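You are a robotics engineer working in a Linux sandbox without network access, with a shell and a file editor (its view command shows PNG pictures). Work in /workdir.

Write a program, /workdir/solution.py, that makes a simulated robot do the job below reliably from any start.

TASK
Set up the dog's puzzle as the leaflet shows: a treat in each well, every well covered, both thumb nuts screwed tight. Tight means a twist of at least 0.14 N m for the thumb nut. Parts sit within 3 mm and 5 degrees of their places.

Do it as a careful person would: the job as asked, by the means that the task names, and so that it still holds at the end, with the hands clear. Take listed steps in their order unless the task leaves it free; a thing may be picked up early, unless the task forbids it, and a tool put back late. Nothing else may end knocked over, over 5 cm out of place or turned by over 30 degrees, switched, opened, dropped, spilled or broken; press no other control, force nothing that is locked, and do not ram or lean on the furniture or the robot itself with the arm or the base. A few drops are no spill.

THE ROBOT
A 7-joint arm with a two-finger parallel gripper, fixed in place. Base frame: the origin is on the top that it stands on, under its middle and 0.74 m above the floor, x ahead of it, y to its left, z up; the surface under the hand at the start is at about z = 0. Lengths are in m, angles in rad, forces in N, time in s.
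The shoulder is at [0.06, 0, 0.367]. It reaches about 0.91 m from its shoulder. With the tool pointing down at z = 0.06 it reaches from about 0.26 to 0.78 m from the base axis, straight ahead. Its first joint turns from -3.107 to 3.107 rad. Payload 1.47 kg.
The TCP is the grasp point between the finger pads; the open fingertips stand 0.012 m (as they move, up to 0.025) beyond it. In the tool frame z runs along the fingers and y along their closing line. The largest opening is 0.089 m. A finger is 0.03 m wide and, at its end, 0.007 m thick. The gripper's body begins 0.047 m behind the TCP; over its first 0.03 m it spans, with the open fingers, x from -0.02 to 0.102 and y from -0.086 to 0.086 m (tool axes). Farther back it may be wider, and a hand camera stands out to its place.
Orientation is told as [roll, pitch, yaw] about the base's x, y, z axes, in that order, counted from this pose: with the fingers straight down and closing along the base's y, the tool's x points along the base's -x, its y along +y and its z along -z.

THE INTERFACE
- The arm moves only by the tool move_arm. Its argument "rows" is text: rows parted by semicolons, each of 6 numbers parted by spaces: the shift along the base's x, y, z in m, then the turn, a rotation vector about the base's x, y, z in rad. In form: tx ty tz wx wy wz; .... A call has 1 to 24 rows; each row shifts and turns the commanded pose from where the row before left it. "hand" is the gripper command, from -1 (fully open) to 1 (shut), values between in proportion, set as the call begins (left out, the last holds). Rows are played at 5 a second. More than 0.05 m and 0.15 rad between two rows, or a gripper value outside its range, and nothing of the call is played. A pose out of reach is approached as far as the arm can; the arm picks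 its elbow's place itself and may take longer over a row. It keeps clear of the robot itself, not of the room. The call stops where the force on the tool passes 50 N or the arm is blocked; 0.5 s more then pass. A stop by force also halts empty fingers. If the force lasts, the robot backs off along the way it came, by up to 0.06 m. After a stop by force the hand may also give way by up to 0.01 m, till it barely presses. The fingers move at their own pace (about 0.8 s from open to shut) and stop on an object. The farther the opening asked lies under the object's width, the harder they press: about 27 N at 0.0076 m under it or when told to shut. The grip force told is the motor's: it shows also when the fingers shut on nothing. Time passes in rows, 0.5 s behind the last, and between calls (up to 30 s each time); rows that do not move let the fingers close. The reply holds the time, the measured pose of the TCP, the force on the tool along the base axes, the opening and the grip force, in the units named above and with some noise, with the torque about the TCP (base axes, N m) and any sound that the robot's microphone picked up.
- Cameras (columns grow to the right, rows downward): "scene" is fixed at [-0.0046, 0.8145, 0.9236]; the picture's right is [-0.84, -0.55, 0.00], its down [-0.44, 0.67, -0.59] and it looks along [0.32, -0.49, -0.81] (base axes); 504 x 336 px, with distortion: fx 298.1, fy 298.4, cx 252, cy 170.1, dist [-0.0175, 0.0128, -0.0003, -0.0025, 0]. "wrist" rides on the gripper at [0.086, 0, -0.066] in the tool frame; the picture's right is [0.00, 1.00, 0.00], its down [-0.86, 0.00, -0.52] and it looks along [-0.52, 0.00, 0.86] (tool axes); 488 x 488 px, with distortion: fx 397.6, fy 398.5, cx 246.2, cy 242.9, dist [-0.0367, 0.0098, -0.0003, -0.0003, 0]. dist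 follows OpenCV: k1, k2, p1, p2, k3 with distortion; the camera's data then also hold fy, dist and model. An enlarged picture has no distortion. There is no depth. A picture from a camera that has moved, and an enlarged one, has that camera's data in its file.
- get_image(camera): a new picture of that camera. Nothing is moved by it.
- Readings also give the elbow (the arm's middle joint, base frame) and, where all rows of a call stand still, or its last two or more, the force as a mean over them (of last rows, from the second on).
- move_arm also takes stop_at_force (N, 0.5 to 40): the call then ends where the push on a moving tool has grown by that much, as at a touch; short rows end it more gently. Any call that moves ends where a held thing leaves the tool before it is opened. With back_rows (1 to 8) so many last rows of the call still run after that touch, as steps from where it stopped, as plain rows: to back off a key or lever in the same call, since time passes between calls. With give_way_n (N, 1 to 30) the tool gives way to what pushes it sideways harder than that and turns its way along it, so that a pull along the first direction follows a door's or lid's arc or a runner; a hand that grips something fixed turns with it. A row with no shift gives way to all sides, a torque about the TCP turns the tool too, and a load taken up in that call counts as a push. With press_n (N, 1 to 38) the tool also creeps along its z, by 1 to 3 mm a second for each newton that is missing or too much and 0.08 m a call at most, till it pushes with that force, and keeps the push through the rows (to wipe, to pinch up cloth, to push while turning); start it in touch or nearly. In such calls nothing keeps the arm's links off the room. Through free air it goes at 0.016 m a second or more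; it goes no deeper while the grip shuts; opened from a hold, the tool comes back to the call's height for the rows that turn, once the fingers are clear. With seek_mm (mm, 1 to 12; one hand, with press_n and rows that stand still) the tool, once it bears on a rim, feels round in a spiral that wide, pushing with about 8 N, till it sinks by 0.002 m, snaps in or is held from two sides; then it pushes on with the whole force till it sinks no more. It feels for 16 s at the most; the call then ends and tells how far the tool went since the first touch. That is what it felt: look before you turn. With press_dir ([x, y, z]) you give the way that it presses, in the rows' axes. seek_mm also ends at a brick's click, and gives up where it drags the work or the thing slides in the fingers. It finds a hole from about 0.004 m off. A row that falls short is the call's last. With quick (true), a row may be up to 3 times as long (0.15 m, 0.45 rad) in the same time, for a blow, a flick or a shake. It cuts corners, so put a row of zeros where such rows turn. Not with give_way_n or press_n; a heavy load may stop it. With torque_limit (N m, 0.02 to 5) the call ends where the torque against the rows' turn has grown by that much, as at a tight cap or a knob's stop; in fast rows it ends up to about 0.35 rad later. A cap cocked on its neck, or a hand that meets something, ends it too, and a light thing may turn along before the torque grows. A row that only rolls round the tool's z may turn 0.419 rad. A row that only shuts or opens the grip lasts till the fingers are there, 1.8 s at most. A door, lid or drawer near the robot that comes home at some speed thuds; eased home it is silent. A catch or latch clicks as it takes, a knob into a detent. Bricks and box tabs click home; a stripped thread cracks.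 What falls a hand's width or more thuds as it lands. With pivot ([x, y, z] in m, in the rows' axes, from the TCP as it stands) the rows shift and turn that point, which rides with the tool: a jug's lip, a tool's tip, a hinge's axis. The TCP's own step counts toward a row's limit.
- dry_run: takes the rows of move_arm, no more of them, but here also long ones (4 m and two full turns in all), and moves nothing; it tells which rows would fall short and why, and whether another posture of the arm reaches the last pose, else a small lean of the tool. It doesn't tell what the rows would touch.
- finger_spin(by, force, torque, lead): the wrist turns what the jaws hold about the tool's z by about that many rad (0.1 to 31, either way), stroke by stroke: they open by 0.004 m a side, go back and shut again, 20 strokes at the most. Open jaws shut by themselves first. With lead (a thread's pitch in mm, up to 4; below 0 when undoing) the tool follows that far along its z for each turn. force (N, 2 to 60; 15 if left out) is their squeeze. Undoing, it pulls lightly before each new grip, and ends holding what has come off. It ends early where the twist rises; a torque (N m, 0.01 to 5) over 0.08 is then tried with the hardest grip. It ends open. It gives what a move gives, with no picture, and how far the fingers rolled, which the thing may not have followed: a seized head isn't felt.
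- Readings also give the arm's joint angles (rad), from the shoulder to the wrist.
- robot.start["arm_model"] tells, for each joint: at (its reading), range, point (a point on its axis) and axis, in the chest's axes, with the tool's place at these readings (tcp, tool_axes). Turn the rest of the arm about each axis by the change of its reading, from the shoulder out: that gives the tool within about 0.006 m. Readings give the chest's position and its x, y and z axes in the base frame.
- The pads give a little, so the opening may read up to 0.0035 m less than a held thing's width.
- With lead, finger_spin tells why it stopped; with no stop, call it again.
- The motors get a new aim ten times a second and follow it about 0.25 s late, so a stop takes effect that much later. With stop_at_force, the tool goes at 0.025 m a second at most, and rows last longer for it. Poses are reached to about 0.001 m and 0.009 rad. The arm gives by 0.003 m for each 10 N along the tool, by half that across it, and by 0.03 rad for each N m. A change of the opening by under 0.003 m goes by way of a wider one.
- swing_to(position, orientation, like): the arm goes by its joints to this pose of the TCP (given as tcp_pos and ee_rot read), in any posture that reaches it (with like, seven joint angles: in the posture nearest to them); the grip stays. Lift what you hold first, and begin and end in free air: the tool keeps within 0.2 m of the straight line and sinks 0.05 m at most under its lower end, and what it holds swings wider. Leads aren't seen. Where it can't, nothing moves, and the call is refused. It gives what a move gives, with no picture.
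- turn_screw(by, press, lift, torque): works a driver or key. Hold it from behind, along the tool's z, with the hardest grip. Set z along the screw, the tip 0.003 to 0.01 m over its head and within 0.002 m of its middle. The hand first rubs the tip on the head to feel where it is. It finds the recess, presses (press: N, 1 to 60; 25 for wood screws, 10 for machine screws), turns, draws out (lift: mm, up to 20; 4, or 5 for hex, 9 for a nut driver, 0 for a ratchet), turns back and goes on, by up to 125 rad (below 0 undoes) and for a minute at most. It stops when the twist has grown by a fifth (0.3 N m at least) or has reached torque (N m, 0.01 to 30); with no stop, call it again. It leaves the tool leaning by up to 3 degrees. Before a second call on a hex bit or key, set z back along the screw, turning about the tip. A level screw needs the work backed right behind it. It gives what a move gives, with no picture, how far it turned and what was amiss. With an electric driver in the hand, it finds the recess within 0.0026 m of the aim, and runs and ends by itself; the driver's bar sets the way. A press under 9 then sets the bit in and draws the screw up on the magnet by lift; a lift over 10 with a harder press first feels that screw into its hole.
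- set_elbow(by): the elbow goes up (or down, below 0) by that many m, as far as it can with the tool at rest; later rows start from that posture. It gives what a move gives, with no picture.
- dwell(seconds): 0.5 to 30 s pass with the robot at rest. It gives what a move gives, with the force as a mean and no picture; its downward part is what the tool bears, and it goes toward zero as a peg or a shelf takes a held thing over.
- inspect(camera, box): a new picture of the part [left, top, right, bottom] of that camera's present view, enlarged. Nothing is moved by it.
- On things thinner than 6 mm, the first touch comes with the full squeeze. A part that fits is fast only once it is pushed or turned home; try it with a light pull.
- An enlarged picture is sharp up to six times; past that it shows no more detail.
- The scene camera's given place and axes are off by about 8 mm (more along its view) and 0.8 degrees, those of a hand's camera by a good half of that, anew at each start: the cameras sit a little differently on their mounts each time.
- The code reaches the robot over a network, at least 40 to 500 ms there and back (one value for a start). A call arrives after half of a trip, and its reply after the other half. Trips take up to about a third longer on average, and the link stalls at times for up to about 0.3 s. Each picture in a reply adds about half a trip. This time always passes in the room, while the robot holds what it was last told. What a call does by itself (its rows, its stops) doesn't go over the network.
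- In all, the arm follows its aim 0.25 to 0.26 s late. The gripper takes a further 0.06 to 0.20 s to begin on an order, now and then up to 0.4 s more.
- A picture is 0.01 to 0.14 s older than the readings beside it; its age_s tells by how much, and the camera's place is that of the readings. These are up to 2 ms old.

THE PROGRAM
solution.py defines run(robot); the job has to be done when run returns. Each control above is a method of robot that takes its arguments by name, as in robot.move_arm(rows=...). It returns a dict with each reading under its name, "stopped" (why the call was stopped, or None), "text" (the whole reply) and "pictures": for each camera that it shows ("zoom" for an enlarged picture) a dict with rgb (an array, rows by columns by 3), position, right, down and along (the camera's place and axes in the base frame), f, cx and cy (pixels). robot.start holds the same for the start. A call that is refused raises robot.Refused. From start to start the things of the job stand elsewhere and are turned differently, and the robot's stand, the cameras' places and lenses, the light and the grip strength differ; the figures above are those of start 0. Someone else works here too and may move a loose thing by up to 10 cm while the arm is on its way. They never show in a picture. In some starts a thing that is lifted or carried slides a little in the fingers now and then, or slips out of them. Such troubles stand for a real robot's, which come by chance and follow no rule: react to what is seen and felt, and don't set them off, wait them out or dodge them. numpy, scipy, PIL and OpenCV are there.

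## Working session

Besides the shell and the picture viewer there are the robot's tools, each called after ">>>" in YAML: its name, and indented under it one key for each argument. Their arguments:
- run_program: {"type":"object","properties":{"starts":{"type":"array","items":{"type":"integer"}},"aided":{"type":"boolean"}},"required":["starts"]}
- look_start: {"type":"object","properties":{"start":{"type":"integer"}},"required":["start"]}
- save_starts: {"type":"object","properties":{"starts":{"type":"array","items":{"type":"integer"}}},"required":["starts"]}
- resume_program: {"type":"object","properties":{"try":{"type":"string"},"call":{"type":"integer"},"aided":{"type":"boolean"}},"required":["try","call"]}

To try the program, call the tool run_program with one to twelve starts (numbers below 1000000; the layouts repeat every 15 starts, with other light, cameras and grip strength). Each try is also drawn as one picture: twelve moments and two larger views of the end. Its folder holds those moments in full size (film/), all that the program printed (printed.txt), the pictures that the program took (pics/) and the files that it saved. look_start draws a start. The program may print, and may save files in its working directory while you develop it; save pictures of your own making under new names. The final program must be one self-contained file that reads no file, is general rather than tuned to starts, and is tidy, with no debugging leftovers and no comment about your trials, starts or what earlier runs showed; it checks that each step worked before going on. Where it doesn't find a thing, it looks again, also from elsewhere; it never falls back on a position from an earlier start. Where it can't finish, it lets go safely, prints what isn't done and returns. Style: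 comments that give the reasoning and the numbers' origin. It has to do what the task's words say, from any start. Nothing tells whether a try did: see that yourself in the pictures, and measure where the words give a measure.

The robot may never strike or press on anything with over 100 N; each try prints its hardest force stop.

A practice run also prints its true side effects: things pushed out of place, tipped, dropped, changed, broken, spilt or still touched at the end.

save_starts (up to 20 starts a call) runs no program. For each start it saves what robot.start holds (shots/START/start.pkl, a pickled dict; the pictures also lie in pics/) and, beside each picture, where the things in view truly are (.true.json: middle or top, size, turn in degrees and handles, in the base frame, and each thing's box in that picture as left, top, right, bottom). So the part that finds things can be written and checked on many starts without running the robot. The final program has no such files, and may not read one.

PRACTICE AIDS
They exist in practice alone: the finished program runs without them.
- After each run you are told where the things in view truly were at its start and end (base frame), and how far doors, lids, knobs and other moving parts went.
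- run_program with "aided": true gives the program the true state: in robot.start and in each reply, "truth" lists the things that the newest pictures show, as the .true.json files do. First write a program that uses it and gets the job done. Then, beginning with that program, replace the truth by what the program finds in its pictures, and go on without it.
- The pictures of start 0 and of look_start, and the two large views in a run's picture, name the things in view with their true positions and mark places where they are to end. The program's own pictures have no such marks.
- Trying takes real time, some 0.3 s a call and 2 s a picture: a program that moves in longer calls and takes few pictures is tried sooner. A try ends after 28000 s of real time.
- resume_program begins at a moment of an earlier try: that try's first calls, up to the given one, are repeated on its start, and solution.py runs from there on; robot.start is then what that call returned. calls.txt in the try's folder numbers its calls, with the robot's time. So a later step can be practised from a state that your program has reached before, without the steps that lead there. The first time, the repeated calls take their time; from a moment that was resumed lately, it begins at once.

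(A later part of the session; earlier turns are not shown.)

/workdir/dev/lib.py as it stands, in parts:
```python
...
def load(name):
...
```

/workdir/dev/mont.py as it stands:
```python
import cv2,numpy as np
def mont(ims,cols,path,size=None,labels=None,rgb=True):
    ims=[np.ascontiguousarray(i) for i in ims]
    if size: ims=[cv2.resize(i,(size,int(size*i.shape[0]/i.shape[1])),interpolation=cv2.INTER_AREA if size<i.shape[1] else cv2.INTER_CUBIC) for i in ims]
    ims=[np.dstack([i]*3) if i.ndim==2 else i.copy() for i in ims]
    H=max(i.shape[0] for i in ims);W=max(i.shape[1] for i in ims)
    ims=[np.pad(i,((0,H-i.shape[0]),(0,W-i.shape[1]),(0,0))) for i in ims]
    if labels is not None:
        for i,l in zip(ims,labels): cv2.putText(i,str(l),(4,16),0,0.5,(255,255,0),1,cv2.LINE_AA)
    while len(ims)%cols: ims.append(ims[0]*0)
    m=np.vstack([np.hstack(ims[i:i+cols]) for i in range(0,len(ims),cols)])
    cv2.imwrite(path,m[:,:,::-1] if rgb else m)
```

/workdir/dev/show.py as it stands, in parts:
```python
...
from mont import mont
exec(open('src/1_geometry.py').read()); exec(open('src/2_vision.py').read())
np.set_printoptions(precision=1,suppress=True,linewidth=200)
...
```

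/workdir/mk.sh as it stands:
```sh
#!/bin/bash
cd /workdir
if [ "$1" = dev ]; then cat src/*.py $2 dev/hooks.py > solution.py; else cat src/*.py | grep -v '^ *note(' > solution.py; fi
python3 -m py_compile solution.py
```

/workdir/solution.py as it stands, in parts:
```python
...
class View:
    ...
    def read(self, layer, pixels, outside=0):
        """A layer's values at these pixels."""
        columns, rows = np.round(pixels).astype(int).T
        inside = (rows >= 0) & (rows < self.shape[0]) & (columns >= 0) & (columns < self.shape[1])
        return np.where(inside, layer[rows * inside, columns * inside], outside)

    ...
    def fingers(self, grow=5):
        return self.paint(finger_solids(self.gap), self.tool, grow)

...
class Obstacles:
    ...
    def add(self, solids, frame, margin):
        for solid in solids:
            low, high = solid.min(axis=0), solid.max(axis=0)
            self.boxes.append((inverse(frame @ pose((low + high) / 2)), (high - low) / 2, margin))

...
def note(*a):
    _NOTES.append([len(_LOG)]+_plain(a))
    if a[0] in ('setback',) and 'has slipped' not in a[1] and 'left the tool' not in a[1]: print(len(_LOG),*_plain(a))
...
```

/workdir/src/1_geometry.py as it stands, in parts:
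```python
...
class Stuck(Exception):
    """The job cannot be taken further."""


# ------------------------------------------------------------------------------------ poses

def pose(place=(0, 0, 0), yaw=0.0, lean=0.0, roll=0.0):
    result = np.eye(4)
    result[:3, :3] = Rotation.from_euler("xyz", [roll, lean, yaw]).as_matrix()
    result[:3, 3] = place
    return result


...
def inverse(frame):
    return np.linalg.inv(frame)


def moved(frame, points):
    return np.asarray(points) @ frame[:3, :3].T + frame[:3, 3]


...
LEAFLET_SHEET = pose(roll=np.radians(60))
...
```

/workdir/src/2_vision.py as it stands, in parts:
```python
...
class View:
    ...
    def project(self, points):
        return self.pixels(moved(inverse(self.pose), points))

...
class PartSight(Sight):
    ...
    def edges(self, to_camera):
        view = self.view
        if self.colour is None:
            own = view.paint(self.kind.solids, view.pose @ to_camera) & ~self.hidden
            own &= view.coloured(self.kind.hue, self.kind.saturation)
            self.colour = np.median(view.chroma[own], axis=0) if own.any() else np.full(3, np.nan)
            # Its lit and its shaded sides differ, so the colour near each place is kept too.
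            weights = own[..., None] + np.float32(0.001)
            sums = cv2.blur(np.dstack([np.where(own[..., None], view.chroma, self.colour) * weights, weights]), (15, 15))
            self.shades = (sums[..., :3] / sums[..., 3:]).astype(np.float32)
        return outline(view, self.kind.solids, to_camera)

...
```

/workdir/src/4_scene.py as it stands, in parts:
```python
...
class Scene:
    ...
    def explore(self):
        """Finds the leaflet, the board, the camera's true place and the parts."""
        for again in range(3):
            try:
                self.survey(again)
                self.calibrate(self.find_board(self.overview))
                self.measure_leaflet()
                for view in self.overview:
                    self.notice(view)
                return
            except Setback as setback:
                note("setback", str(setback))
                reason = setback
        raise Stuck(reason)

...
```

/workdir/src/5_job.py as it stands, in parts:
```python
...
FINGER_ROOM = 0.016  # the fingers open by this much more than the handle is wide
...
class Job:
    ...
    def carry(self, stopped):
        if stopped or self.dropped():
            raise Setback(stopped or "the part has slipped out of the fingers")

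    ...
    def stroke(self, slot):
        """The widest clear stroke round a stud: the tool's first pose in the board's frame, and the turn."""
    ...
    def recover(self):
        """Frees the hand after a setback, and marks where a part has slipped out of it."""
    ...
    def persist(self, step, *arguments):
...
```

```bash
cd /workdir && sed -n 1,310p src/5_job.py
```

```text
# -------------------------------------------------------------------------------------- job
def grip_pose(kind, yaw, tip, lean=0.0):
    """The tool's pose in a part's frame, with the fingers' lowest corners at the height tip."""
    tool = tool_pose((0, 0, 0), yaw, lean)
    reach = tip_reach(kind.width(tool))
    corner = moved(tool, (-np.sign(lean) * FINGER_HALF, 0, reach))
    # Leaning pads cover more of the handle when it lies nearer to their lowest corner.
    anchor = moved(tool, (-1.2 * FINGER_HALF * np.clip(lean, -0.5, 0.5), 0, reach))
    tool[:3, 3] = -anchor[0], -anchor[1], tip - corner[2]
    return tool


def setting_lean(kind, grip):
    """The tool's lean for setting down a part held by this grip, and the tilt that the part then keeps.

    Beyond these leans the camera, or the box on the hand's other side, would meet the table.
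    """
    up = grip[2, :3]
    if abs(up[1]) > 0.7:
        return 0.0, np.pi / 2
    wanted = wrap(np.arctan2(up[0], -up[2]) - 0.15, np.pi if kind is TREAT else 2 * np.pi) + 0.15
    lean = np.clip(wanted, -0.6, 0.9)
    return lean, abs(wanted - lean)


def righting_grips(thing):
    """The costs and poses of the grips on a fallen part; those that can stand it upright cost least."""
    kind = thing.kind
    middle = (0, 0, np.vstack(kind.base or kind.handle)[:, 2].max() / 2)
    closings = [pose(middle, yaw) for yaw in np.linspace(0, 2 * np.pi, 24 if kind.round else 4, endpoint=False)]
    if kind is TREAT:  # it can also be taken by its flat faces
        closings += [pose(middle, roll=side * np.pi / 2) for side in (-1, 1)]
    for closing, lean in itertools.product(closings, 0.15 * np.arange(-20, 22)):
        grip = closing @ tool_pose((0, 0, 0), 0, lean)
        tool = thing.pose @ grip
        slant, roll = tilt_of(tool @ DOWN), abs(tool[2, 1])
        if slant > 0.9 or roll > 0.5 or kind.width(grip) > FULL_GAP - 0.02:
            continue
        last_lean, tilt = setting_lean(kind, grip)
        # A shallower grip leaves more room under the fingertips.
        for short in (0, 0.004, 0.009, 0.014)[:2 if kind.base else 4]:
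            if tilt_of(grip @ DOWN) < FROM_BELOW:
                choice = grip_pose(kind, yaw_of(closing), kind.handle_foot + 0.003 + short, lean)
            else:
                choice = backed(grip, tip_reach(kind.width(grip)) - 0.006 + short)
            # A treat that sticks out of a well is taken by that end.
            for shift in (0, -0.012, 0.012)[:3 if kind is TREAT else 1]:
                shifted_grip = pose((shift, 0, 0)) @ choice
                if bite(kind, shifted_grip) > 0.004:
                    yield (abs(last_lean) + 3 * tilt + 0.3 * slant + 3 * roll + 150 * (short + abs(shift)),
                           shifted_grip)


def bite(kind, grip):
    """How far the widest places of a part reach in between the pads, on the worse side."""
    corners = moved(inverse(grip), kind.taken_by(grip))
    depths = np.minimum(tip_reach(kind.width(grip)) - corners[:, 2], FINGER_HALF + 0.006 - np.abs(corners[:, 0]))
    return min(depths[across > across.max() - 0.0007].max() for across in (corners[:, 1], -corners[:, 1]))


def lowest_tip(tool, gap):
    return moved(tool, np.vstack(finger_solids(gap)))[:, 2].min()


def stand_off(tool):
    """Where the hand waits before a grip, with the fingertips well over the handle."""
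    return raised(backed(tool, 0.03), 0.015)


def usable(tool):
    return within_reach(tool) and abs(swivel_of(tool)) < MOST_SWIVEL


def cramped(tool):
    """The arm meets its own column once the back of the hand is within 0.2 m of its axis."""
    return radius_of(backed(tool, 0.247)[:3, 3]) < 0.225


def variants(kind, target):
    """The poses in which a part is equally right at its place."""
    step = kind.symmetry or np.pi / 6
    return [target @ pose(yaw=turn) for turn in np.arange(0, 2 * np.pi - 0.01, step)]


def way_in(slot):
    """The pose, in the board's frame, at which the hand lets go of a slot's part."""
    if slot.kind is TREAT:  # the fingers do not fit into a well, so they stop just over its rim
        return raised(slot.pose, DECK + 0.0015 - TREAT.tip - WELL_FLOOR)
    if slot.kind is SLIDER:  # it only goes in where the channel has no lips
        return pose((0, CHANNEL_Y, DECK))
    return slot.pose


def in_place(slot):
    """Whether a part lies at its slot, with a third of the task's 3 mm and 5 degrees to spare."""
    if slot.kind in (TREAT, BLOCK):  # their well or their gap holds them
        return True
    if slot.kind is NUT:
        return slot.lying[2, 3] < STUD_SHOULDER + 0.003
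    turn = wrap(yaw_of(slot.lying) - yaw_of(slot.pose), slot.kind.symmetry)
    return apart(slot.lying, slot.pose) < 0.002 and abs(turn) < np.radians(3.3)


def cluttered(view, thing, tool, gap):
    """The share of the ground under the fingertips that is not bare table, such as the tray."""
    across = (-gap / 2 - 0.009, -gap / 2, gap / 2, gap / 2 + 0.009)
    tips = moved(tool, cuboid(np.linspace(-0.017, 0.017, 5), across, [tip_reach(gap)]))
    bare = view.table | view.paint(thing.kind.solids, thing.pose, 3)
    return 1 - view.read(bare, view.project(tips * (1, 1, 0)), True).mean()


def opening(thing, grip):
    """The gap with which the fingers go round a part; less for one that may have fallen into a corner."""
    return thing.kind.width(grip) + FINGER_ROOM / (1 + thing.fallen)


FINGER_ROOM = 0.016  # the fingers open by this much more than the handle is wide
NUT_GAP = 0.030 + FINGER_ROOM
TIGHT = 0.2  # N m: the task's 0.14, and twice the noise of the torque's reading


class Job:
    def __init__(self, robot):
        self.robot = robot
        self.arm = Arm(robot)
        self.scene = Scene(robot, self.arm)

    # Choosing grips

    def room(self, tool, hand, obstacles):
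        """The room round the hand at a grip and on its way there; below zero if unusable."""
        if not (usable(tool) and usable(stand_off(tool))):
            return -1.0
        return min(obstacles.clearance(tool, hand), obstacles.clearance(stand_off(tool), hand))

    def placings(self, kind, grip, slot):
        """The costs and poses, in the board's frame, of the ways to fit a part held by this grip."""
        scene = self.scene
        obstacles = scene.obstacles()
        hand = hand_points(kind.width(grip) + FINGER_ROOM)
        choices = []
        for target in variants(kind, way_in(slot)):
            tool = scene.board @ target @ grip
            room = self.room(tool, hand, obstacles)
            if room > 0:
                choices.append((swivel_of(tool) ** 2 + 100 * max(0, 0.01 - room), target))
        return sorted(choices, key=lambda choice: choice[0])

    def grips(self, thing, slot, view):
        """The grips for a part, best first, each with whether it can be fitted in that grip.

        A part too far off or too near the stand for an upright grip is taken at a lean, to be
        set down at a better place.
        """
        kind, obstacles = thing.kind, self.scene.obstacles(thing)
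        quarter = np.arange(4) * np.pi / 2
        around = np.arange(24) * np.pi / 12

        def ranked(choices):
            ranks = []
            for cost, grip in choices:
                tool, gap = thing.pose @ grip, opening(thing, grip)
                room = self.room(tool, hand_points(gap), obstacles)
                if room > 0.0025 * thing.fallen and not cramped(tool):
                    cost += 0.3 * swivel_of(tool) ** 2 + 200 * max(0, 0.01 - room)
                    ranks.append((cost + (0 if thing.fallen else 4 * cluttered(view, thing, tool, gap)), grip))
            return sorted(ranks, key=lambda rank: rank[0])

        if thing.fallen:
            yield from ((grip, False) for _, grip in ranked(righting_grips(thing))[:20])
            return
        yaws = around if kind.round else quarter[::2]
        if kind is COVER:
            yaws = np.pi + np.linspace(-1.2, 1.2, 9)  # so that the camera sees its eye in the hand
        ranks = []
        for cost, grip in ranked([(0, grip_pose(kind, yaw, kind.tip)) for yaw in yaws]):
            ranks += [(cost + 0.3 * more, grip) for more, _ in self.placings(kind, grip, slot)[:1]]
        for _, grip in sorted(ranks, key=lambda rank: rank[0])[:3]:
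            yield grip, True
        for lean in (0, 0.15, 0.3, 0.45, 0.6, 0.65, 0.75, 0.9):
            choices = [(0, grip_pose(kind, yaw, max(kind.handle_foot + 0.003, kind.tip - lean / 100), side * lean))
                       for yaw in (around if kind.round else quarter) for side in {np.sign(lean), -np.sign(lean)}]
            for _, grip in ranked(choices)[:3]:
                yield grip, False

    # Taking and setting down

    def reach_for(self, thing, slot, view):
        """Brings the open hand over a part; gives the grip, and whether it is one to fit it in."""
        arm, scene = self.arm, self.scene
        obstacles = scene.obstacles()
        for afresh in (False, True):
            if afresh:  # at the edge of the reach, the elbow's place decides
                arm.unwind(obstacles, scene.hand())
            for grip, final in self.grips(thing, slot, view):
                tool, gap = thing.pose @ grip, opening(thing, grip)
                if (not any(np.allclose(grip, failed) for failed in thing.failed)
                        and arm.travel(stand_off(tool), obstacles, scene.hand(gap), [tool, stand_off(tool)], gap)):
                    return grip, final
        thing.failed = ()
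        if thing.fallen or thing.tries > 1:
            self.nudge(thing)
        raise Setback(f"the {thing.kind.name} cannot be reached")

    def pick(self, thing, slot, view):
        """Takes a part up; tells whether the grip is one to fit it in."""
        arm, scene, kind = self.arm, self.scene, thing.kind
        grip, final = self.reach_for(thing, slot, view)
        gap = opening(thing, grip)
        note("grip", kind.name, grip, final)
        if not thing.fallen and not scene.measure(thing, [view, scene.picture()], last=True):
            thing.fallen = thing.tries > 1  # on its side, it may have looked upright in one view
            raise Setback(f"the {kind.name} has been moved")
        tool = thing.pose @ grip
        thing.failed += (grip,)
        if kind is TREAT and not thing.fallen and cluttered(view, thing, tool, gap) > 0.1:
            tool = raised(tool, max(0, TRAY_RIM + 0.0015 - lowest_tip(tool, gap)))
        arm.line(stand_off(tool))
        if arm.touch(tool, step=0.003):
            # The tray's rim may stop a finger a little early, which leaves grip enough.
            short = np.linalg.norm(arm.aim[:3, 3] - tool[:3, 3])
            arm.line(backed(arm.aim, 0.002))
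            if short > 0.004:
                arm.line(stand_off(tool))
                raise Setback(f"the fingers met something over the {kind.name}")
        arm.grip(0)
        note("closed", arm.gap, kind.width(grip), arm.reply["grasp_force"], arm.reply["wrist_force"])
        # The pads give by up to 3.5 mm.
        if not -0.006 < arm.gap - kind.width(grip) < 0.003:
            self.let_go(gap)
            raise Setback(f"the fingers missed the {kind.name}")
        scene.loose.remove(thing)
        scene.held = Thing(kind, inverse(arm.tool) @ thing.pose)
        scene.held.pose[1, 3] = inverse(grip)[1, 3]  # the closing fingers centre it
        scene.taken = scene.held.pose
        self.carry(arm.line(stand_off(tool), 0.012))
        return final and not arm.turned_over

    def nudge(self, thing):
        """Draws a part that no grip fits along under the shut fingers.

        A treat goes into the well that it leans in and is pressed flat; all else goes towards more room.
        """
        arm, scene = self.arm, self.scene
        corners = moved(thing.pose, thing.kind.corners)
        top = corners[corners[:, 2] > corners[:, 2].max() - 0.002].mean(axis=0)
        way = min(moved(scene.board, [(x, y, 0) for x, y in WELLS]) - top, key=np.linalg.norm) * (1, 1, 0)
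        into_well = thing.kind is TREAT and np.linalg.norm(way) < 0.035
        if not into_well:
            others = scene.obstacles(thing)
            ways = sorted(disc(0.03, 0, corners=8), key=lambda way: -sum(
                others.distance(top[None] + way + (0, 0, up)) for up in (0, 0.06)))  # for the part and the hand
            way = ways[thing.tries % 3]
        obstacles, hand = scene.obstacles(), hand_points(0)
        # If there is room, the hand is upright with the fingertips' long side along the way.
        for lean, turn in itertools.product((0, 0.4, 0.8), np.pi / 4 * np.array([0, 4, 1, 5, 3, 7, 2, 6])):
            tool = tool_pose(top, np.arctan2(way[1], way[0]) + turn, lean)
            tool = tool @ pose((np.sign(lean) * FINGER_HALF, 0, -tip_reach(0)))
            ends = raised(tool, 0.006), pose(way) @ raised(tool, 0.006)
            if (all(self.room(end, hand, obstacles) > 0 and not cramped(end) for end in ends)
                    and arm.travel(stand_off(tool), obstacles, hand, [tool, ends[1]], 0.0)):
                arm.touch(raised(tool, -0.006), 2.0, 0.002)
                arm.touch(pose(way) @ arm.aim, 5.0, 0.002)
                if into_well:
                    arm.touch(raised(arm.aim, DECK - 0.002 - lowest_tip(arm.aim, 0)), 6.0, 0.002)
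                arm.line(stand_off(arm.aim))
                arm.grip(0.04)
                return

    def carry(self, stopped):
        if stopped or self.dropped():
            raise Setback(stopped or "the part has slipped out of the fingers")

    def dropped(self):
        return self.scene.held is not None and self.arm.gap < 0.006  # no handle is that thin

    def let_go(self, gap=None):
        """Opens the fingers and draws the hand back."""
        arm = self.arm
        arm.grip(min(FULL_GAP, arm.gap + FINGER_ROOM) if gap is None else gap)
        self.scene.held = None
        arm.line(stand_off(arm.aim), 0.012)

    def free_places(self):
        """Bare places on the table that the upright hand reaches with ease, the roomiest first."""
        scene = self.scene
        places = np.array([around_shoulder(bearing, radius, 0) for radius in np.arange(0.3, 0.63, 0.02)
                           for bearing in np.arange(-1.8, 1.8, 0.02 / radius)])
        obstacles = scene.obstacles()
        choices = []
        for place in places:
            for radius in (0.10, 0.08, 0.06, 0.045):
                ring = np.vstack([disc(share * radius, 0, *place[:2], 12) for share in (0.3, 0.65, 1)])
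                if (np.any([view.read(view.table, view.project(ring)) for view in scene.overview], axis=0).all()
                        and obstacles.distance(ring + (0, 0, 0.02)) > 0.01):
                    choices.append((apart(pose(place), scene.board) - 6 * radius, radius, place))
                    break
        return [(radius, place) for _, radius, place in sorted(choices, key=lambda choice: choice[0])]

    def set_down(self):
        """Puts the held part on a bare place, from where it can be taken afresh."""
        arm, scene = self.arm, self.scene
        held, obstacles = scene.held, scene.obstacles()
        lean, tilt = setting_lean(held.kind, inverse(held.pose))
        rest = tool_pose((0, 0, 0), 0, lean) @ held.pose
        corners = moved(rest, held.kind.corners)
        middle = np.r_[(corners.min(axis=0) + corners.max(axis=0))[:2] / 2, corners[:, 2].min()]
        extent = np.linalg.norm((corners - middle)[:, :2], axis=1).max()
```

```bash
cd /workdir && sed -n 311,610p src/5_job.py; cat dev/hooks.py
```

```text
        opened = hand_points(arm.gap + FINGER_ROOM)
        # A hand that leans far outward turns its wrist over, so such a one leans sideways.
        swivel = 1.7 if lean > 0.65 else 0.0

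        def grounded(tool):
            lowest = min(moved(tool @ held.pose, held.kind.corners)[:, 2].min(), moved(tool, opened)[:, 2].min())
            return raised(tool, -lowest)

        for radius, place in self.free_places():
            if radius < extent + 0.015 + 0.02 * (tilt > 0.4):
                continue
            targets = [pose(place, yaw) @ pose(-middle) @ rest for yaw in np.arange(12) * np.pi / 6]
            if held.kind is COVER and not swivel:  # with its eye away from the robot, as it will be taken
                targets = [target for target in targets if np.cos(yaw_of(target) - bearing_of(place)) > -0.3]
            tool = grounded(min((target @ inverse(held.pose) for target in targets),
                                key=lambda tool: abs(abs(swivel_of(tool)) - swivel)))
            if (self.room(tool, opened, obstacles) > 0.002
                    and arm.travel(raised(tool, 0.05), obstacles, scene.hand(), [tool])):
                break
        else:
            raise Setback("there is no bare place to set a part down")
        scene.measure_held(scene.picture())
        tool = grounded(tool)
        self.carry(arm.line(raised(tool, 0.025)))
        arm.touch(raised(tool, -0.004), step=0.002)
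        lying = tool @ held.pose
        thing = Thing(held.kind, pose((*lying[:2, 3], 0), yaw_of(lying)))
        if tilt > 0.4:  # from less than that, each part falls back on its foot
            thing.pose, thing.fallen = lying, True
        scene.loose.append(thing)
        self.let_go()
        return thing

    def fetch(self, slot):
        """Ends with a part for this slot in the hand, in a grip to fit it in."""
        scene = self.scene
        scene.search(slot.kind)
        things = [thing for thing in scene.loose if thing.kind is slot.kind]
        if not things:
            raise Stuck(f"no {slot.kind.name} was found")
        # What has fallen may lie in the way of the others.
        thing = min(things, key=lambda thing: (
            not thing.fallen, thing.tries // 2 + apart(thing.pose, scene.board) - thing.match))
        for _ in range(5):
            thing, view = scene.examine(thing)
            if thing.fallen and scene.fell_into_well(thing):
                raise Setback("the treat has fallen into a well")
            if self.pick(thing, slot, view):
                return
            thing = self.set_down()
        raise Setback(f"no grip was found to fit the {slot.kind.name} in")

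    # Fitting

    def bring(self, slot, height, targets=None):
        """Brings the held part to that height over its way in; gives its pose and the tool's at the bottom."""
        arm, scene = self.arm, self.scene
        for _ in range(3):
            grip = inverse(scene.held.pose)
            for target in targets or [target for _, target in self.placings(slot.kind, grip, slot)]:
                tool = scene.board @ target @ grip
                # The way there passes over the knobs, which stand 0.031 m over the deck.
                if arm.travel(raised(tool, height + 0.03), scene.obstacles(), scene.hand(), [tool]):
                    break
            else:
                raise Setback(f"the place of the {slot.name} cannot be reached")
            for _ in range(2):  # once from above, and again from close by
                self.carry(None)
                view = scene.picture()
                if not scene.measure_held(view):
                    raise Setback(f"the {slot.kind.name} is not in the hand as it was taken")
                if not scene.track_board(view):
                    break
                tool = scene.board @ target @ inverse(scene.held.pose)
                if tilt_of(tool @ DOWN) > {NUT: 0.04, TREAT: 0.25}.get(slot.kind, 0.08):
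                    raise Setback(f"the {slot.kind.name} has turned in the fingers")
                if arm.touch(raised(tool, height), step=0.005):
                    self.carry(arm.line(raised(tool, height + 0.03)))
                    raise Setback(f"the {slot.kind.name} met something over the board")
            else:
                return target, tool
            scene.follow_board()
        raise Setback("the board is not where it was")

    def lower(self, tool):
        """Lowers the held part till it bears; gives how far it then is over where it should be."""
        self.arm.touch(raised(tool, -0.003))
        note("lowered", self.arm.tool[:3, 3] - tool[:3, 3], self.arm.reply["wrist_force"], self.arm.reply["stopped"])
        self.carry(None)
        return self.arm.tool[2, 3] - tool[2, 3]

    def put_treat(self, slot):
        target, tool = self.bring(slot, 0.02)
        if self.arm.touch(tool, step=0.002) and self.arm.aim[2, 3] > tool[2, 3] + 0.003:
            self.carry(self.arm.line(raised(tool, 0.04)))
            raise Setback("the treat met the rim of its well")
        self.carry(None)
        slot.lying = raised(target, WELL_FLOOR - target[2, 3])
        self.let_go(self.arm.gap + 0.008)

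    def put_lid(self, slot):
        """Lays a slider or the block into the channel, or a cover's eye over its stud."""
        height = (STUD_TOP if slot.kind is COVER else RAIL) - DECK + 0.003
        target, tool = self.bring(slot, height)
        # There is about a millimetre of play. Where it bears on a rim, try as far to each side.
        for aside in ((0, 0), (0, 1), (0, -1), (1, 0), (-1, 0), (1, 1), (-1, -1), (1, -1), (-1, 1)):
            trial = pose(self.scene.board[:3, :2] @ aside * 0.001) @ tool
            if any(aside):
                self.carry(self.arm.follow([raised(self.arm.aim, 0.002), raised(trial, height)]))
            if self.lower(trial) < 0.0035:
                slot.lying = target
                self.let_go()
                return
        self.carry(self.arm.line(raised(tool, height + 0.03)))
        raise Setback(f"the {slot.name} does not go into its place")

    def push(self, slot):
        """Pushes a lid to its slot with one open finger, which leaves it free to follow its guide."""
        arm, scene, kind = self.arm, self.scene, slot.kind
        way = slot.pose[:3, 3] - slot.lying[:3, 3]
        along = slot.pose[:3, 1 if kind is COVER else 0]  # a cover swings, the others slide
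        way = along * (way @ along)
        obstacles, choices = scene.obstacles(), []
        for side, skew in itertools.product((-1, 1), (0, -0.25, 0.25, -0.5, 0.5)):
            grip = grip_pose(kind, (0 if kind is COVER else np.pi / 2) + (side < 0) * np.pi + skew, kind.tip)
            gap = kind.width(grip) + FINGER_ROOM
            start = scene.board @ slot.lying @ grip
            slack = FINGER_ROOM / 2 / np.cos(skew)
            end = pose(scene.board[:3, :3] @ (way + slack * along * np.sign(way @ along))) @ start
            hand = hand_points(gap)
            if self.room(start, hand, obstacles) > 0 and self.room(end, hand, scene.fixtures()) > 0:
                choices.append((swivel_of(start) ** 2 + 8 * abs(skew), start, end, gap))
        for _, start, end, gap in sorted(choices, key=lambda choice: choice[0]):
            if arm.travel(stand_off(start), obstacles, scene.hand(gap), [start, end], gap):
                break
        else:
            raise Setback(f"the {slot.name} cannot be reached")
        if not arm.touch(start, step=0.004):
            arm.touch(end, 4.0, 0.003)
            left = inverse(scene.board)[:3, :3] @ (end[:3, 3] - arm.tool[:3, 3])
            note("pushed", way, left, arm.reply["wrist_force"], arm.reply["stopped"])
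            if left @ way < way @ way:
                slot.lying = pose(way - along * (left @ along)) @ slot.lying
            arm.line(pose((start[:3, 3] - end[:3, 3]) / apart(start, end) * 0.004) @ arm.aim)
        arm.line(stand_off(arm.aim), 0.012)

    def stroke(self, slot):
        """The widest clear stroke round a stud: the tool's first pose in the board's frame, and the turn."""
        scene = self.scene
        polar = to_polar(scene.board @ slot.pose @ grip_pose(NUT, 0, NUT.tip))
        obstacles, hand = scene.obstacles(slot), hand_points(NUT_GAP)
        runs = [[]]
        for swivel in np.arange(2.5, -2.51, -0.1):  # clockwise from above, as a nut is screwed on
            tool = from_polar([*polar[:3], swivel, 0, 0])
            if obstacles.clearance(tool, hand) > 0.002:
                runs[-1].append(tool)
            else:
                runs.append([])
        run = max(runs, key=len)
        if len(run) < 6:
            raise Setback(f"there is no room to turn the {slot.name}")
        # Up to half a turn, finger_spin makes one stroke from where the hand is.
        run = run[max(0, len(run) - 29) // 2:][:29]
        return inverse(scene.board) @ run[0], 0.1 * (len(run) - 1)

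    def put_nut(self, slot):
        """Sets a nut on its stud and gives it its first stroke without letting go."""
        start, turn = self.stroke(slot)
        target = pose(slot.pose[:3, 3], yaw_of(start @ self.scene.held.pose))
        _, tool = self.bring(slot, STUD_TOP - STUD_SHOULDER + 0.003, [target])
        if abs(self.scene.held.pose[0, 3]) > 0.0015:
            raise Setback("the thumb nut is off the axis that the hand turns about")
        slot.lying = raised(slot.pose, self.lower(tool))
        self.scene.held = None
        self.screw(slot, True)

    def screw(self, slot, holding=False):
        """Turns a nut on its stud, stroke by stroke, till its twist has risen."""
        arm, scene = self.arm, self.scene
        start, turn = self.stroke(slot)
        height = slot.lying[2, 3] - STUD_SHOULDER
        if not holding:
            tool = raised(scene.board @ start, height)
            if not arm.travel(stand_off(tool), scene.obstacles(slot), scene.hand(NUT_GAP), [tool], NUT_GAP):
                raise Setback(f"the {slot.name} cannot be reached")
            if arm.touch(tool, step=0.004):
                arm.line(stand_off(tool))
                raise Setback(f"the fingers met something over the {slot.name}")
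        # The thread is good for six turns; eight are allowed.
        for _ in range(int(16 * np.pi / turn)):
            reply = arm.take(self.robot.finger_spin(by=turn, force=15, torque=TIGHT, lead=1000 * PITCH))
            height = max(0, height - PITCH * reply["fingers rolled"] / (2 * np.pi))
            slot.lying = raised(slot.pose, height)
            note("spin", reply["fingers rolled"], reply["strokes"], arm.gap, height, inverse(scene.board @ slot.pose)[:3] @ arm.tool[:, 3], reply["stopped"])
            if reply["stopped"] or arm.gap < NUT_GAP - 0.01:
                break
            dragged = apart(arm.tool, scene.board @ start) > 0.0025
            arm.follow(polar_path([arm.polar, to_polar(raised(scene.board @ start, height))]))
            if dragged and scene.track_board(scene.picture()):  # a stroke off the axis drags the board
                arm.line(raised(scene.board @ start, height))
        slot.tight = "rose to the torque" in (reply["stopped"] or "")
        self.let_go(NUT_GAP)

    def check(self, slot):
        """Looks at a part that has been put on the board, and sets it right if need be."""
        scene = self.scene
        sides = [0.0, 1.3, -1.3]
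        for _ in range(8):
            view = scene.picture()
            if not scene.track_board(view):
                scene.follow_board()
            elif scene.measure_fitted(slot, view):
                if in_place(slot) and (slot.kind is not NUT or slot.tight):
                    slot.done = True
                    return
                (self.screw if slot.kind is NUT else self.push)(slot)
                continue
            if not sides:
                scene.loose.append(Thing(slot.kind, scene.board @ slot.lying, fallen=True))
                slot.lying = None
                raise Setback(f"the {slot.name} is not where it was put")
            scene.look_at(moved(scene.board, slot.lying[:3, 3]), 0.2, sides.pop(0), 0.45)
        raise Setback(f"the {slot.name} does not come to its place")

    # The whole job

    def fill(self, slot):
        if slot.lying is None:
            self.fetch(slot)
            {TREAT: self.put_treat, NUT: self.put_nut}.get(slot.kind, self.put_lid)(slot)
        if not slot.done:
            self.check(slot)

    def review(self):
        """A look over the whole board; what is not clearly in place there is checked again."""
        scene = self.scene
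        view = scene.follow_board(0.3)
        for slot in scene.slots:
            if slot.kind is not TREAT and not (scene.measure_fitted(slot, view) and in_place(slot)):
                slot.done = False

    def recover(self):
        """Frees the hand after a setback, and marks where a part has slipped out of it."""
        arm, scene = self.arm, self.scene
        if self.dropped():
            place = (arm.tool @ scene.held.pose)[:2, 3]
            scene.loose.append(Thing(scene.held.kind, pose((*place, 0)), fallen=True))
            scene.held = None
            arm.grip(0.04)
        elif scene.held:
            self.set_down()

    def persist(self, step, *arguments):
        for attempt in range(8):
            self.arm.choosy = attempt < 3
            try:
                self.recover()
                return step(*arguments)
            except (Setback, self.robot.Refused) as setback:
                note("setback", str(setback))
                reason = setback
        raise Stuck(reason)

    def fill_all(self):
        for slot in self.scene.slots:
            if not slot.done:
                self.persist(self.fill, slot)

    def do(self):
        self.scene.explore()
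        self.fill_all()
        self.persist(self.review)
        self.fill_all()

    def withdraw(self):
        """Leaves the hand empty and well over the table."""
        arm = self.arm
        with contextlib.suppress(Stuck):
            self.persist(lambda: None)
        if self.scene.held:  # no bare place can be reached, so it is laid on what is below
            with contextlib.suppress(Setback):
                arm.touch(raised(arm.aim, -arm.aim[2, 3]), step=0.004)
            self.let_go()
        arm.line(raised(arm.aim, max(0, TRAVEL + 0.03 - arm.aim[2, 3])))


def run(robot):
    job = Job(robot)
    try:
        job.do()
        print("The puzzle is set up.")
    except Stuck as reason:
        print(f"Stopped: {reason}. Not done:", ", ".join(slot.name for slot in job.scene.slots if not slot.done))
    job.withdraw()

# ---- dev hooks
import pickle as _pk, time as _tm, traceback as _tb
_LOG=[]
_real_run=run
class _Spy:
    def __init__(s,rb): s._rb=rb; s.start=rb.start; s.Refused=rb.Refused; s.last=rb.start
    def __getattr__(s,n):
        f=getattr(s._rb,n)
        def g(**k):
            r=f(**k)
            import sys
            st=[]; fr=sys._getframe(1)
            while fr and len(st)<5: st.append(fr.f_code.co_name); fr=fr.f_back
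            if 'tcp_pos' in r: s.last=r
            _LOG.append(dict(n=len(_LOG)+1,call=n,args=k,stack=st,reply=r,gap=s.last['finger_gap']))
            return r
        return g
def run(robot):
    np.set_printoptions(precision=1,suppress=True,linewidth=160)
    try: _real_run(_Spy(robot))
    except Exception: print(_tb.format_exc()[-420:])
    finally: _pk.dump(dict(start=robot.start,log=_LOG,notes=_NOTES,cases=_CASES),open('log.pkl','wb'))
_NOTES=[]
def _plain(a):
    if isinstance(a,(list,tuple)): return [_plain(x) for x in a]
    if isinstance(a,Fit): return dict(share=round(float(a.share),2),misfit=round(float(a.misfit),2),values=a.values.copy())
    if isinstance(a,np.ndarray): return a.copy()
    if isinstance(a,(Thing,Slot,Kind,Exception)): return str(getattr(a,'name',None) or getattr(getattr(a,'kind',None),'name',None) or a)
    return a
def note(*a):
    _NOTES.append([len(_LOG)]+_plain(a))
    if a[0] in ('setback',) and 'has slipped' not in a[1] and 'left the tool' not in a[1]: print(len(_LOG),*_plain(a))
_t0=_tm.time()
_CASES=[]
_pic=Scene.picture
def _picture(self):
    v=_pic(self); v.n=len(_LOG); return v
Scene.picture=_picture
def _pack(a):
    if isinstance(a,View): return ('view',a.n)
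    if isinstance(a,Slot): return ('slot',a.name)
    if isinstance(a,Thing): return ('thing',a.kind.name,a.pose.copy(),a.match)
    if isinstance(a,Kind): return ('kind',a.name)
    if isinstance(a,list): return ('list',[_pack(x) for x in a])
    return ('raw',a)
def _snap(name):
    f=getattr(Scene,name)
    def g(self,*a,**k):
        c=lambda x: None if x is None else x.copy()
        st=dict(n=len(_LOG),name=name,leaflet=c(self.leaflet),board=c(self.board),mount=self.camera.mount.copy(),gains=self.camera.gains.copy(),
                slots=[(c(s.lying),s.tight,s.done) for s in self.slots],held=_pack(self.held),taken=c(self.taken),loose=_pack(self.loose),args=_pack(list(a)),kw=k)
        _CASES.append(st)
        r=f(self,*a,**k); st['result']=r if isinstance(r,(bool,np.bool_)) else None
        return r
    setattr(Scene,name,g)
for _n in ('measure','measure_held','measure_fitted','track_board','notice','examine_fallen'): _snap(_n)
```

```bash
cd /workdir && cp -r src my/src_033 && python3 - <<'EOF'
import re
p='src/5_job.py'
s=open(p).read()
def sub(a,b,n=1):
    global s
    assert s.count(a)>=1,(a,s.count(a))
    if n==1: assert s.count(a)==1,(a,s.count(a))
    s=s.replace(a,b)
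# constants to the top of the section
consts='''FINGER_ROOM = 0.016  # the fingers open by this much more than the handle is wide
NUT_GAP = 0.030 + FINGER_ROOM
TIGHT = 0.2  # N m: the task's 0.14, and twice the noise of the torque's reading


'''
sub(consts,'')
sub('''# -------------------------------------------------------------------------------------- job
''','''# -------------------------------------------------------------------------------------- job
'''+consts)
sub('''    def carry(self, stopped):
        if stopped''','''    def check_hold(self, stopped=None):
        """It is a setback if the last move was cut short, or if the part has left the fingers."""
        if stopped''')
sub('self.carry(None)','self.check_hold()',0)
sub('self.carry(','self.check_hold(',0)
sub('''    def persist(self, step, *arguments):
        for attempt in range(8):
            self.arm.choosy = attempt < 3
            try:
                self.recover()
                return step(*arguments)
            except (Setback, self.robot.Refused) as setback:
''','''    def persist(self, step, *arguments):
        """Tries a step till it works; later attempts also take ways on which the wrist turns over."""
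        for attempt in range(12):
            self.arm.choosy = attempt < 3
            try:
                self.recover()
                return step(*arguments)
            except (*SETBACKS, self.robot.Refused) as setback:
''')
sub('''    except Stuck as reason:
        print(f"Stopped''','''    except Exception as reason:  # whatever the cause, the hand is freed and what is left is told
        print(f"Stopped''')
open(p,'w').write(s)

p='src/4_scene.py'
s=open(p).read()
sub('''            except Setback as setback:
                note("setback", str(setback))''','''            except (*SETBACKS, self.robot.Refused) as setback:
                note("setback", str(setback))''')
open(p,'w').write(s)

p='src/1_geometry.py'
s=open(p).read()
sub('''    """The job cannot be taken further."""

''','''    """The job cannot be taken further."""


# A fit to a picture that shows too little of a thing ends in a ValueError; it is worth another look too.
SETBACKS = (Setback, ValueError)

''')
open(p,'w').write(s)
EOF
grep -n "carry" src/*.py dev/*.py | head -20; ./mk.sh; awk 'length>120{print FILENAME": "FNR": "length}' solution.py; wc -l solution.py; grep -n "note" solution.py; ls shots | wc -l; ls shots | head -70 | tr '\n' ' '
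```

```text
dev/drop.py:20:                    self.carry(None)
solution.py: 572: 121
2163 solution.py
35
0 1 10 11 12 13 14 15 16 17 18 19 2 20 21 22 23 24 25 26 27 28 29 3 30 31 32 33 34 4 5 6 7 8 9 
```

```bash
cd /workdir && cat dev/ends.py; cat dev/drop.py; ls; ls tries 2>/dev/null | tail -5; df -h . | tail -1
```

```text
# last pictures of runs that stopped, with what the program believed
exec(open('dev/lib.py').read())
import os
ims=[]
for a in sys.argv[1:]:
    run,n=a.split(':'); n=int(n)
    L,cam,V=load(run)
    ns=[x for x in L['notes'] if x[1] in('fallen','measure') and x[0]<=n][-1]
    k=KN[ns[2]]; P=ns[3]; cen=moved(P,(k.corners.min(0)+k.corners.max(0))/2)
    b=[c['board'] for c in L['cases'] if c['n']<=n][-1]
    print(run,ns[:3],'at',np.round(cen,3).tolist(),'r %.2f'%radius_of(cen),'inb',1000*moved(inverse(b),cen),'tilt %.0f'%np.degrees(tilt_of(P)),'xaxis in board',np.round((inverse(b)@P)[:3,0],2).tolist())
    for m in [m for m in V if m<=ns[0]][-2:]:
        v=V[m]; x,y=v.project(cen[None])[0].astype(int); h=110
        x=np.clip(x,h,488-h); y=np.clip(y,h,488-h)
        im=overlay(v,[(part_px(v,k,P),(255,0,255))],2,(x-h,y-h,x+h,y+h)); cv2.putText(im,f'{run[9:]}:{m}',(2,22),0,0.8,(255,255,255),2); ims.append(im)
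mont(ims,6,'my/show.png',260)

# ---- dev: lets go of parts over the board, to practise the recovery
_bring=Job.bring
_dropped=set()
_rng=None
DROP_SHARE=0.6
def _dropping(self,slot,height,targets=None):
    global _rng
    if _rng is None: _rng=np.random.default_rng(int(abs(self.scene.board[0,3])*1e7))
    if slot.name not in _dropped:
        _dropped.add(slot.name)
        if _rng.random()<DROP_SHARE:
            arm,scene=self.arm,self.scene
            for _ in range(10):
                place=moved(scene.board,(_rng.uniform(-.14,.14),_rng.uniform(-.095,.095),TRAVEL))
                tool=from_polar([bearing_of(place),radius_of(place),TRAVEL,_rng.uniform(-1.5,1.5),0,0])
                if scene.obstacles().clearance(tool,scene.hand())>0.004 and arm.travel(tool,scene.obstacles(),scene.hand()):
                    arm.grip(arm.gap+0.012); arm.grip(0)
                    note('drop',slot.name,moved(inverse(scene.board),place))
                    self.carry(None)
    return _bring(self,slot,height,targets)
Job.bring=_dropping
__pycache__
dev
mk.sh
my
pics
runs
shots
solution.py
src
start0
/dev/vda        252G  7.4G   74G  10% /
```

```bash
cd /workdir && sed -i 's/self.carry(None)/self.check_hold()/' dev/drop.py && python3 - <<'EOF'
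p='src/2_vision.py'
s=open(p).read()
a='''            sums = cv2.blur(np.dstack([np.where(own[..., None], view.chroma, self.colour) * weights, weights]), (15, 15))
'''
b='''            colours = np.where(own[..., None], view.chroma, self.colour)
            sums = cv2.blur(np.dstack([colours * weights, weights]), (15, 15))
'''
assert a in s
open(p,'w').write(s.replace(a,b))
EOF
./mk.sh && cat > dev/lint.py <<'EOF'
import ast,collections,builtins
src=open('solution.py').read(); tree=ast.parse(src)
loads=collections.Counter(); attrs=collections.Counter()
for n in ast.walk(tree):
    if isinstance(n,ast.Name) and isinstance(n.ctx,ast.Load): loads[n.id]+=1
    if isinstance(n,ast.Attribute) and isinstance(n.ctx,ast.Load): attrs[n.attr]+=1
top=set()
for n in tree.body:
    names=[]
    if isinstance(n,(ast.FunctionDef,ast.ClassDef)): names=[n.name]
    elif isinstance(n,ast.Assign): names=[x.id for t in n.targets for x in ast.walk(t) if isinstance(x,ast.Name)]
    elif isinstance(n,(ast.Import,ast.ImportFrom)): names=[a.asname or a.name for a in n.names]
    for x in names:
        if x in top: print('redefined',x)
        top.add(x)
        if not loads[x] and x!='run': print('unused top',x)
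    if isinstance(n,ast.ClassDef):
        for m in n.body:
            if isinstance(m,ast.FunctionDef) and not m.name.startswith('__') and not attrs[m.name]: print('unused method',n.name,m.name)
            if isinstance(m,ast.AnnAssign) and not attrs[m.target.id]: print('unused field',n.name,m.target.id)
for n in ast.walk(tree):
    if isinstance(n,ast.Attribute) and isinstance(n.ctx,ast.Store) and not attrs[n.attr]: print('unused attr',n.attr)
def funcs(body):
    for n in body:
        if isinstance(n,ast.FunctionDef): yield n
        elif isinstance(n,ast.ClassDef): yield from funcs(n.body)
for f in funcs(tree.body):
    st=set(); ld=set()
    for n in ast.walk(f):
        if isinstance(n,ast.Name): (ld if isinstance(n.ctx,ast.Load) else st).add(n.id)
        if isinstance(n,ast.arg): st.add(n.arg)
        if isinstance(n,ast.FunctionDef) and n is not f: st.add(n.name)
        if isinstance(n,ast.ExceptHandler) and n.name: st.add(n.name)
    for x in st-ld-{'_','self'}: print('unused local',f.name,x)
    for x in ld-st-top-set(dir(builtins)): print('undefined',f.name,x)
for i,l in enumerate(src.split('\n'),1):
    if len(l)>120: print('long',i)
    if l!=l.rstrip(): print('trailing',i)
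EOF
python3 dev/lint.py; ls runs | tail -8; ls runs | wc -l
```

```text
unused local put_nut turn
030_start112
031_start52
032_start50
032_start53
032_start54
032_start55
033_start57
033_start59
87
```

```bash
cd /workdir && python3 - <<'EOF'
p='src/5_job.py'
s=open(p).read()
a='''        start, turn = self.stroke(slot)
        target = pose('''
assert a in s
s=s.replace(a,a.replace('start, turn','start, _'))
open(p,'w').write(s)
EOF
./mk.sh && python3 dev/lint.py; ls runs/030_start100 | head; ls runs/030_start100/pics | head -8
```

```text
calls.txt
film
film.png
log.pkl
pics
printed.txt
solution.py
000_scene.json
000_scene.png
000_wrist.json
000_wrist.png
007_wrist.json
007_wrist.png
010_wrist.json
010_wrist.png
```

```bash
cd /workdir && cat dev/lib.py | head -60
```

```text
import sys,pickle,glob
sys.path.insert(0,'dev')
from mont import mont
def note(*a): pass
for f in sorted(glob.glob('src/*.py')): exec(open(f).read())
np.set_printoptions(precision=1,suppress=True,linewidth=200)
class Lazy(dict):
    def __getitem__(s,n):
        e,last,cam=dict.__getitem__(s,n)
        v=View(list(e['reply']['pictures'].values())[0],cam,reading_pose(last),e['gap']); v.truth=e['reply'].get('truth'); v.n=n
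        return v
def load(name):
    L=pickle.load(open(sorted(glob.glob(f'runs/{name}*'),key=len)[0]+'/log.pkl','rb'))
    cam=Camera(L['start']); V=Lazy()
    last=L['start']
    for e in L['log']:
        if 'tcp_pos' in e['reply']: last=e['reply']
        if e['call'] in('get_image','inspect'): V[e['n']]=(e,last,cam)
    cam.balance([V[n] for n in list(V)[:5]])
    for n in L['notes']:
        if n[1]=='calibration': cam.mount=cam.mount@twist(n[2]['values'][:6])
    return L,cam,V
def overlay(view,items,scale=3,box=None):
    im=cv2.resize(np.clip(view.rgb*view.camera.gains*1.3,0,255).astype(np.uint8),None,fx=scale,fy=scale,interpolation=cv2.INTER_CUBIC)
    for px,col in items:
        for p in px: cv2.circle(im,tuple(np.round((p+0.5)*scale-0.5).astype(int)),1,col,-1)
    if box: im=im[box[1]*scale:box[3]*scale,box[0]*scale:box[2]*scale]
    return im
def part_px(view,kind,frame):
    T=inverse(view.pose)@frame; p,_=outline(view,kind.solids,T); return view.pixels(moved(T,p))
def finger_px(view):
    T=inverse(view.pose)@view.tool; p,_=outline(view,finger_solids(view.gap),T); return view.pixels(moved(T,p))
KN={k.name:k for k in KINDS}
def restore(L,cam,V,c):
    """a Scene in the state of a logged case, and the call's arguments"""
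    sc=Scene.__new__(Scene); sc.camera=cam; cam.mount=c['mount']; cam.gains=c['gains']
    sc.slots=leaflet_steps(); sc.leaflet=c['leaflet']; sc.leaflet_margin=0.006; sc.board=c['board']; sc.taken=c['taken']
    for s,(l,t,d) in zip(sc.slots,c['slots']): s.lying,s.tight,s.done=(None if l is None else l.copy()),t,d
    def un(a):
        if a[0]=='view': return V[a[1]]
        if a[0]=='slot': return [s for s in sc.slots if s.name==a[1]][0]
        if a[0]=='thing': return Thing(KN[a[1]],a[2].copy(),a[3])
        if a[0]=='kind': return KN[a[1]]
        if a[0]=='list': return [un(x) for x in a[1]]
        return a[1]
    sc.held=un(c['held']); sc.loose=un(c['loose'])
    return sc,un(c['args'])
def case(name,n,what):
    L,cam,V=load(name)
    return restore(L,cam,V,[c for c in L['cases'] if c['n']==n and c['name']==what][0])
```

```bash
cd /workdir && cat > dev/t_leafsame.py <<'EOF'
exec(open('dev/lib.py').read())
ims=[]
for s in range(100,112):
    run=('029' if s==111 else '030')+f'_start{s}'
    L,cam,V=load(run)
    lf=[c['leaflet'] for c in L['cases']][-1]
    xs,ys=np.meshgrid(np.linspace(-.21,.21,420),np.linspace(.306,0,306))
    P=moved(lf@LEAFLET_SHEET,np.c_[xs.ravel(),ys.ravel(),0*xs.ravel()])
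    best=None
    for n in list(V)[:14]:
        v=V[n]; px=v.project(P[::97]); ins=np.all((px>0)&(px<487),axis=1)&(moved(inverse(v.pose),P[::97])[:,2]>0.05)
        ins&=~v.read(v.fingers(),px,True).astype(bool)
        if best is None or ins.mean()>best[0]: best=(ins.mean(),v)
    v=best[1]; px=v.project(P).reshape(306,420,2).astype(np.float32)
    im=cv2.remap(v.rgb,px[...,0],px[...,1],cv2.INTER_CUBIC); ims.append(im)
    del L,V
rows=[np.hstack(ims[i:i+4]) for i in (0,4,8)]
cv2.imwrite('my/show.png',np.vstack(rows)[...,::-1])
EOF
python3 dev/t_leafsame.py
```

```text
(no output)
```

View /workdir/my/show.png

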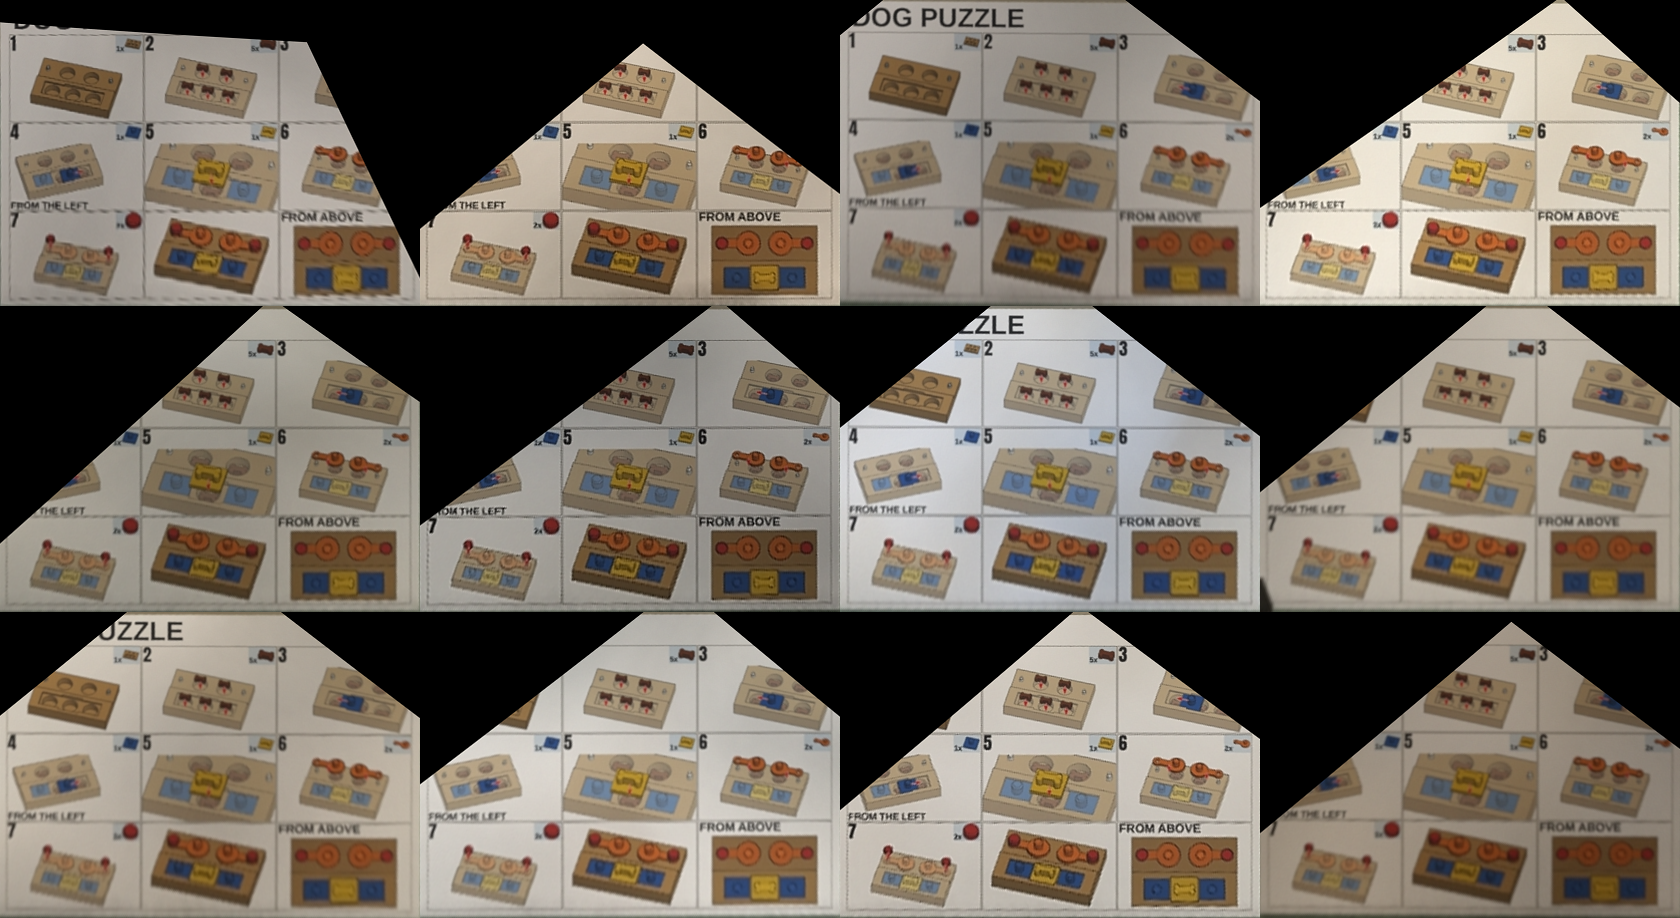

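```bash
cd /workdir && ./mk.sh dev
```

```text
(no output)
```

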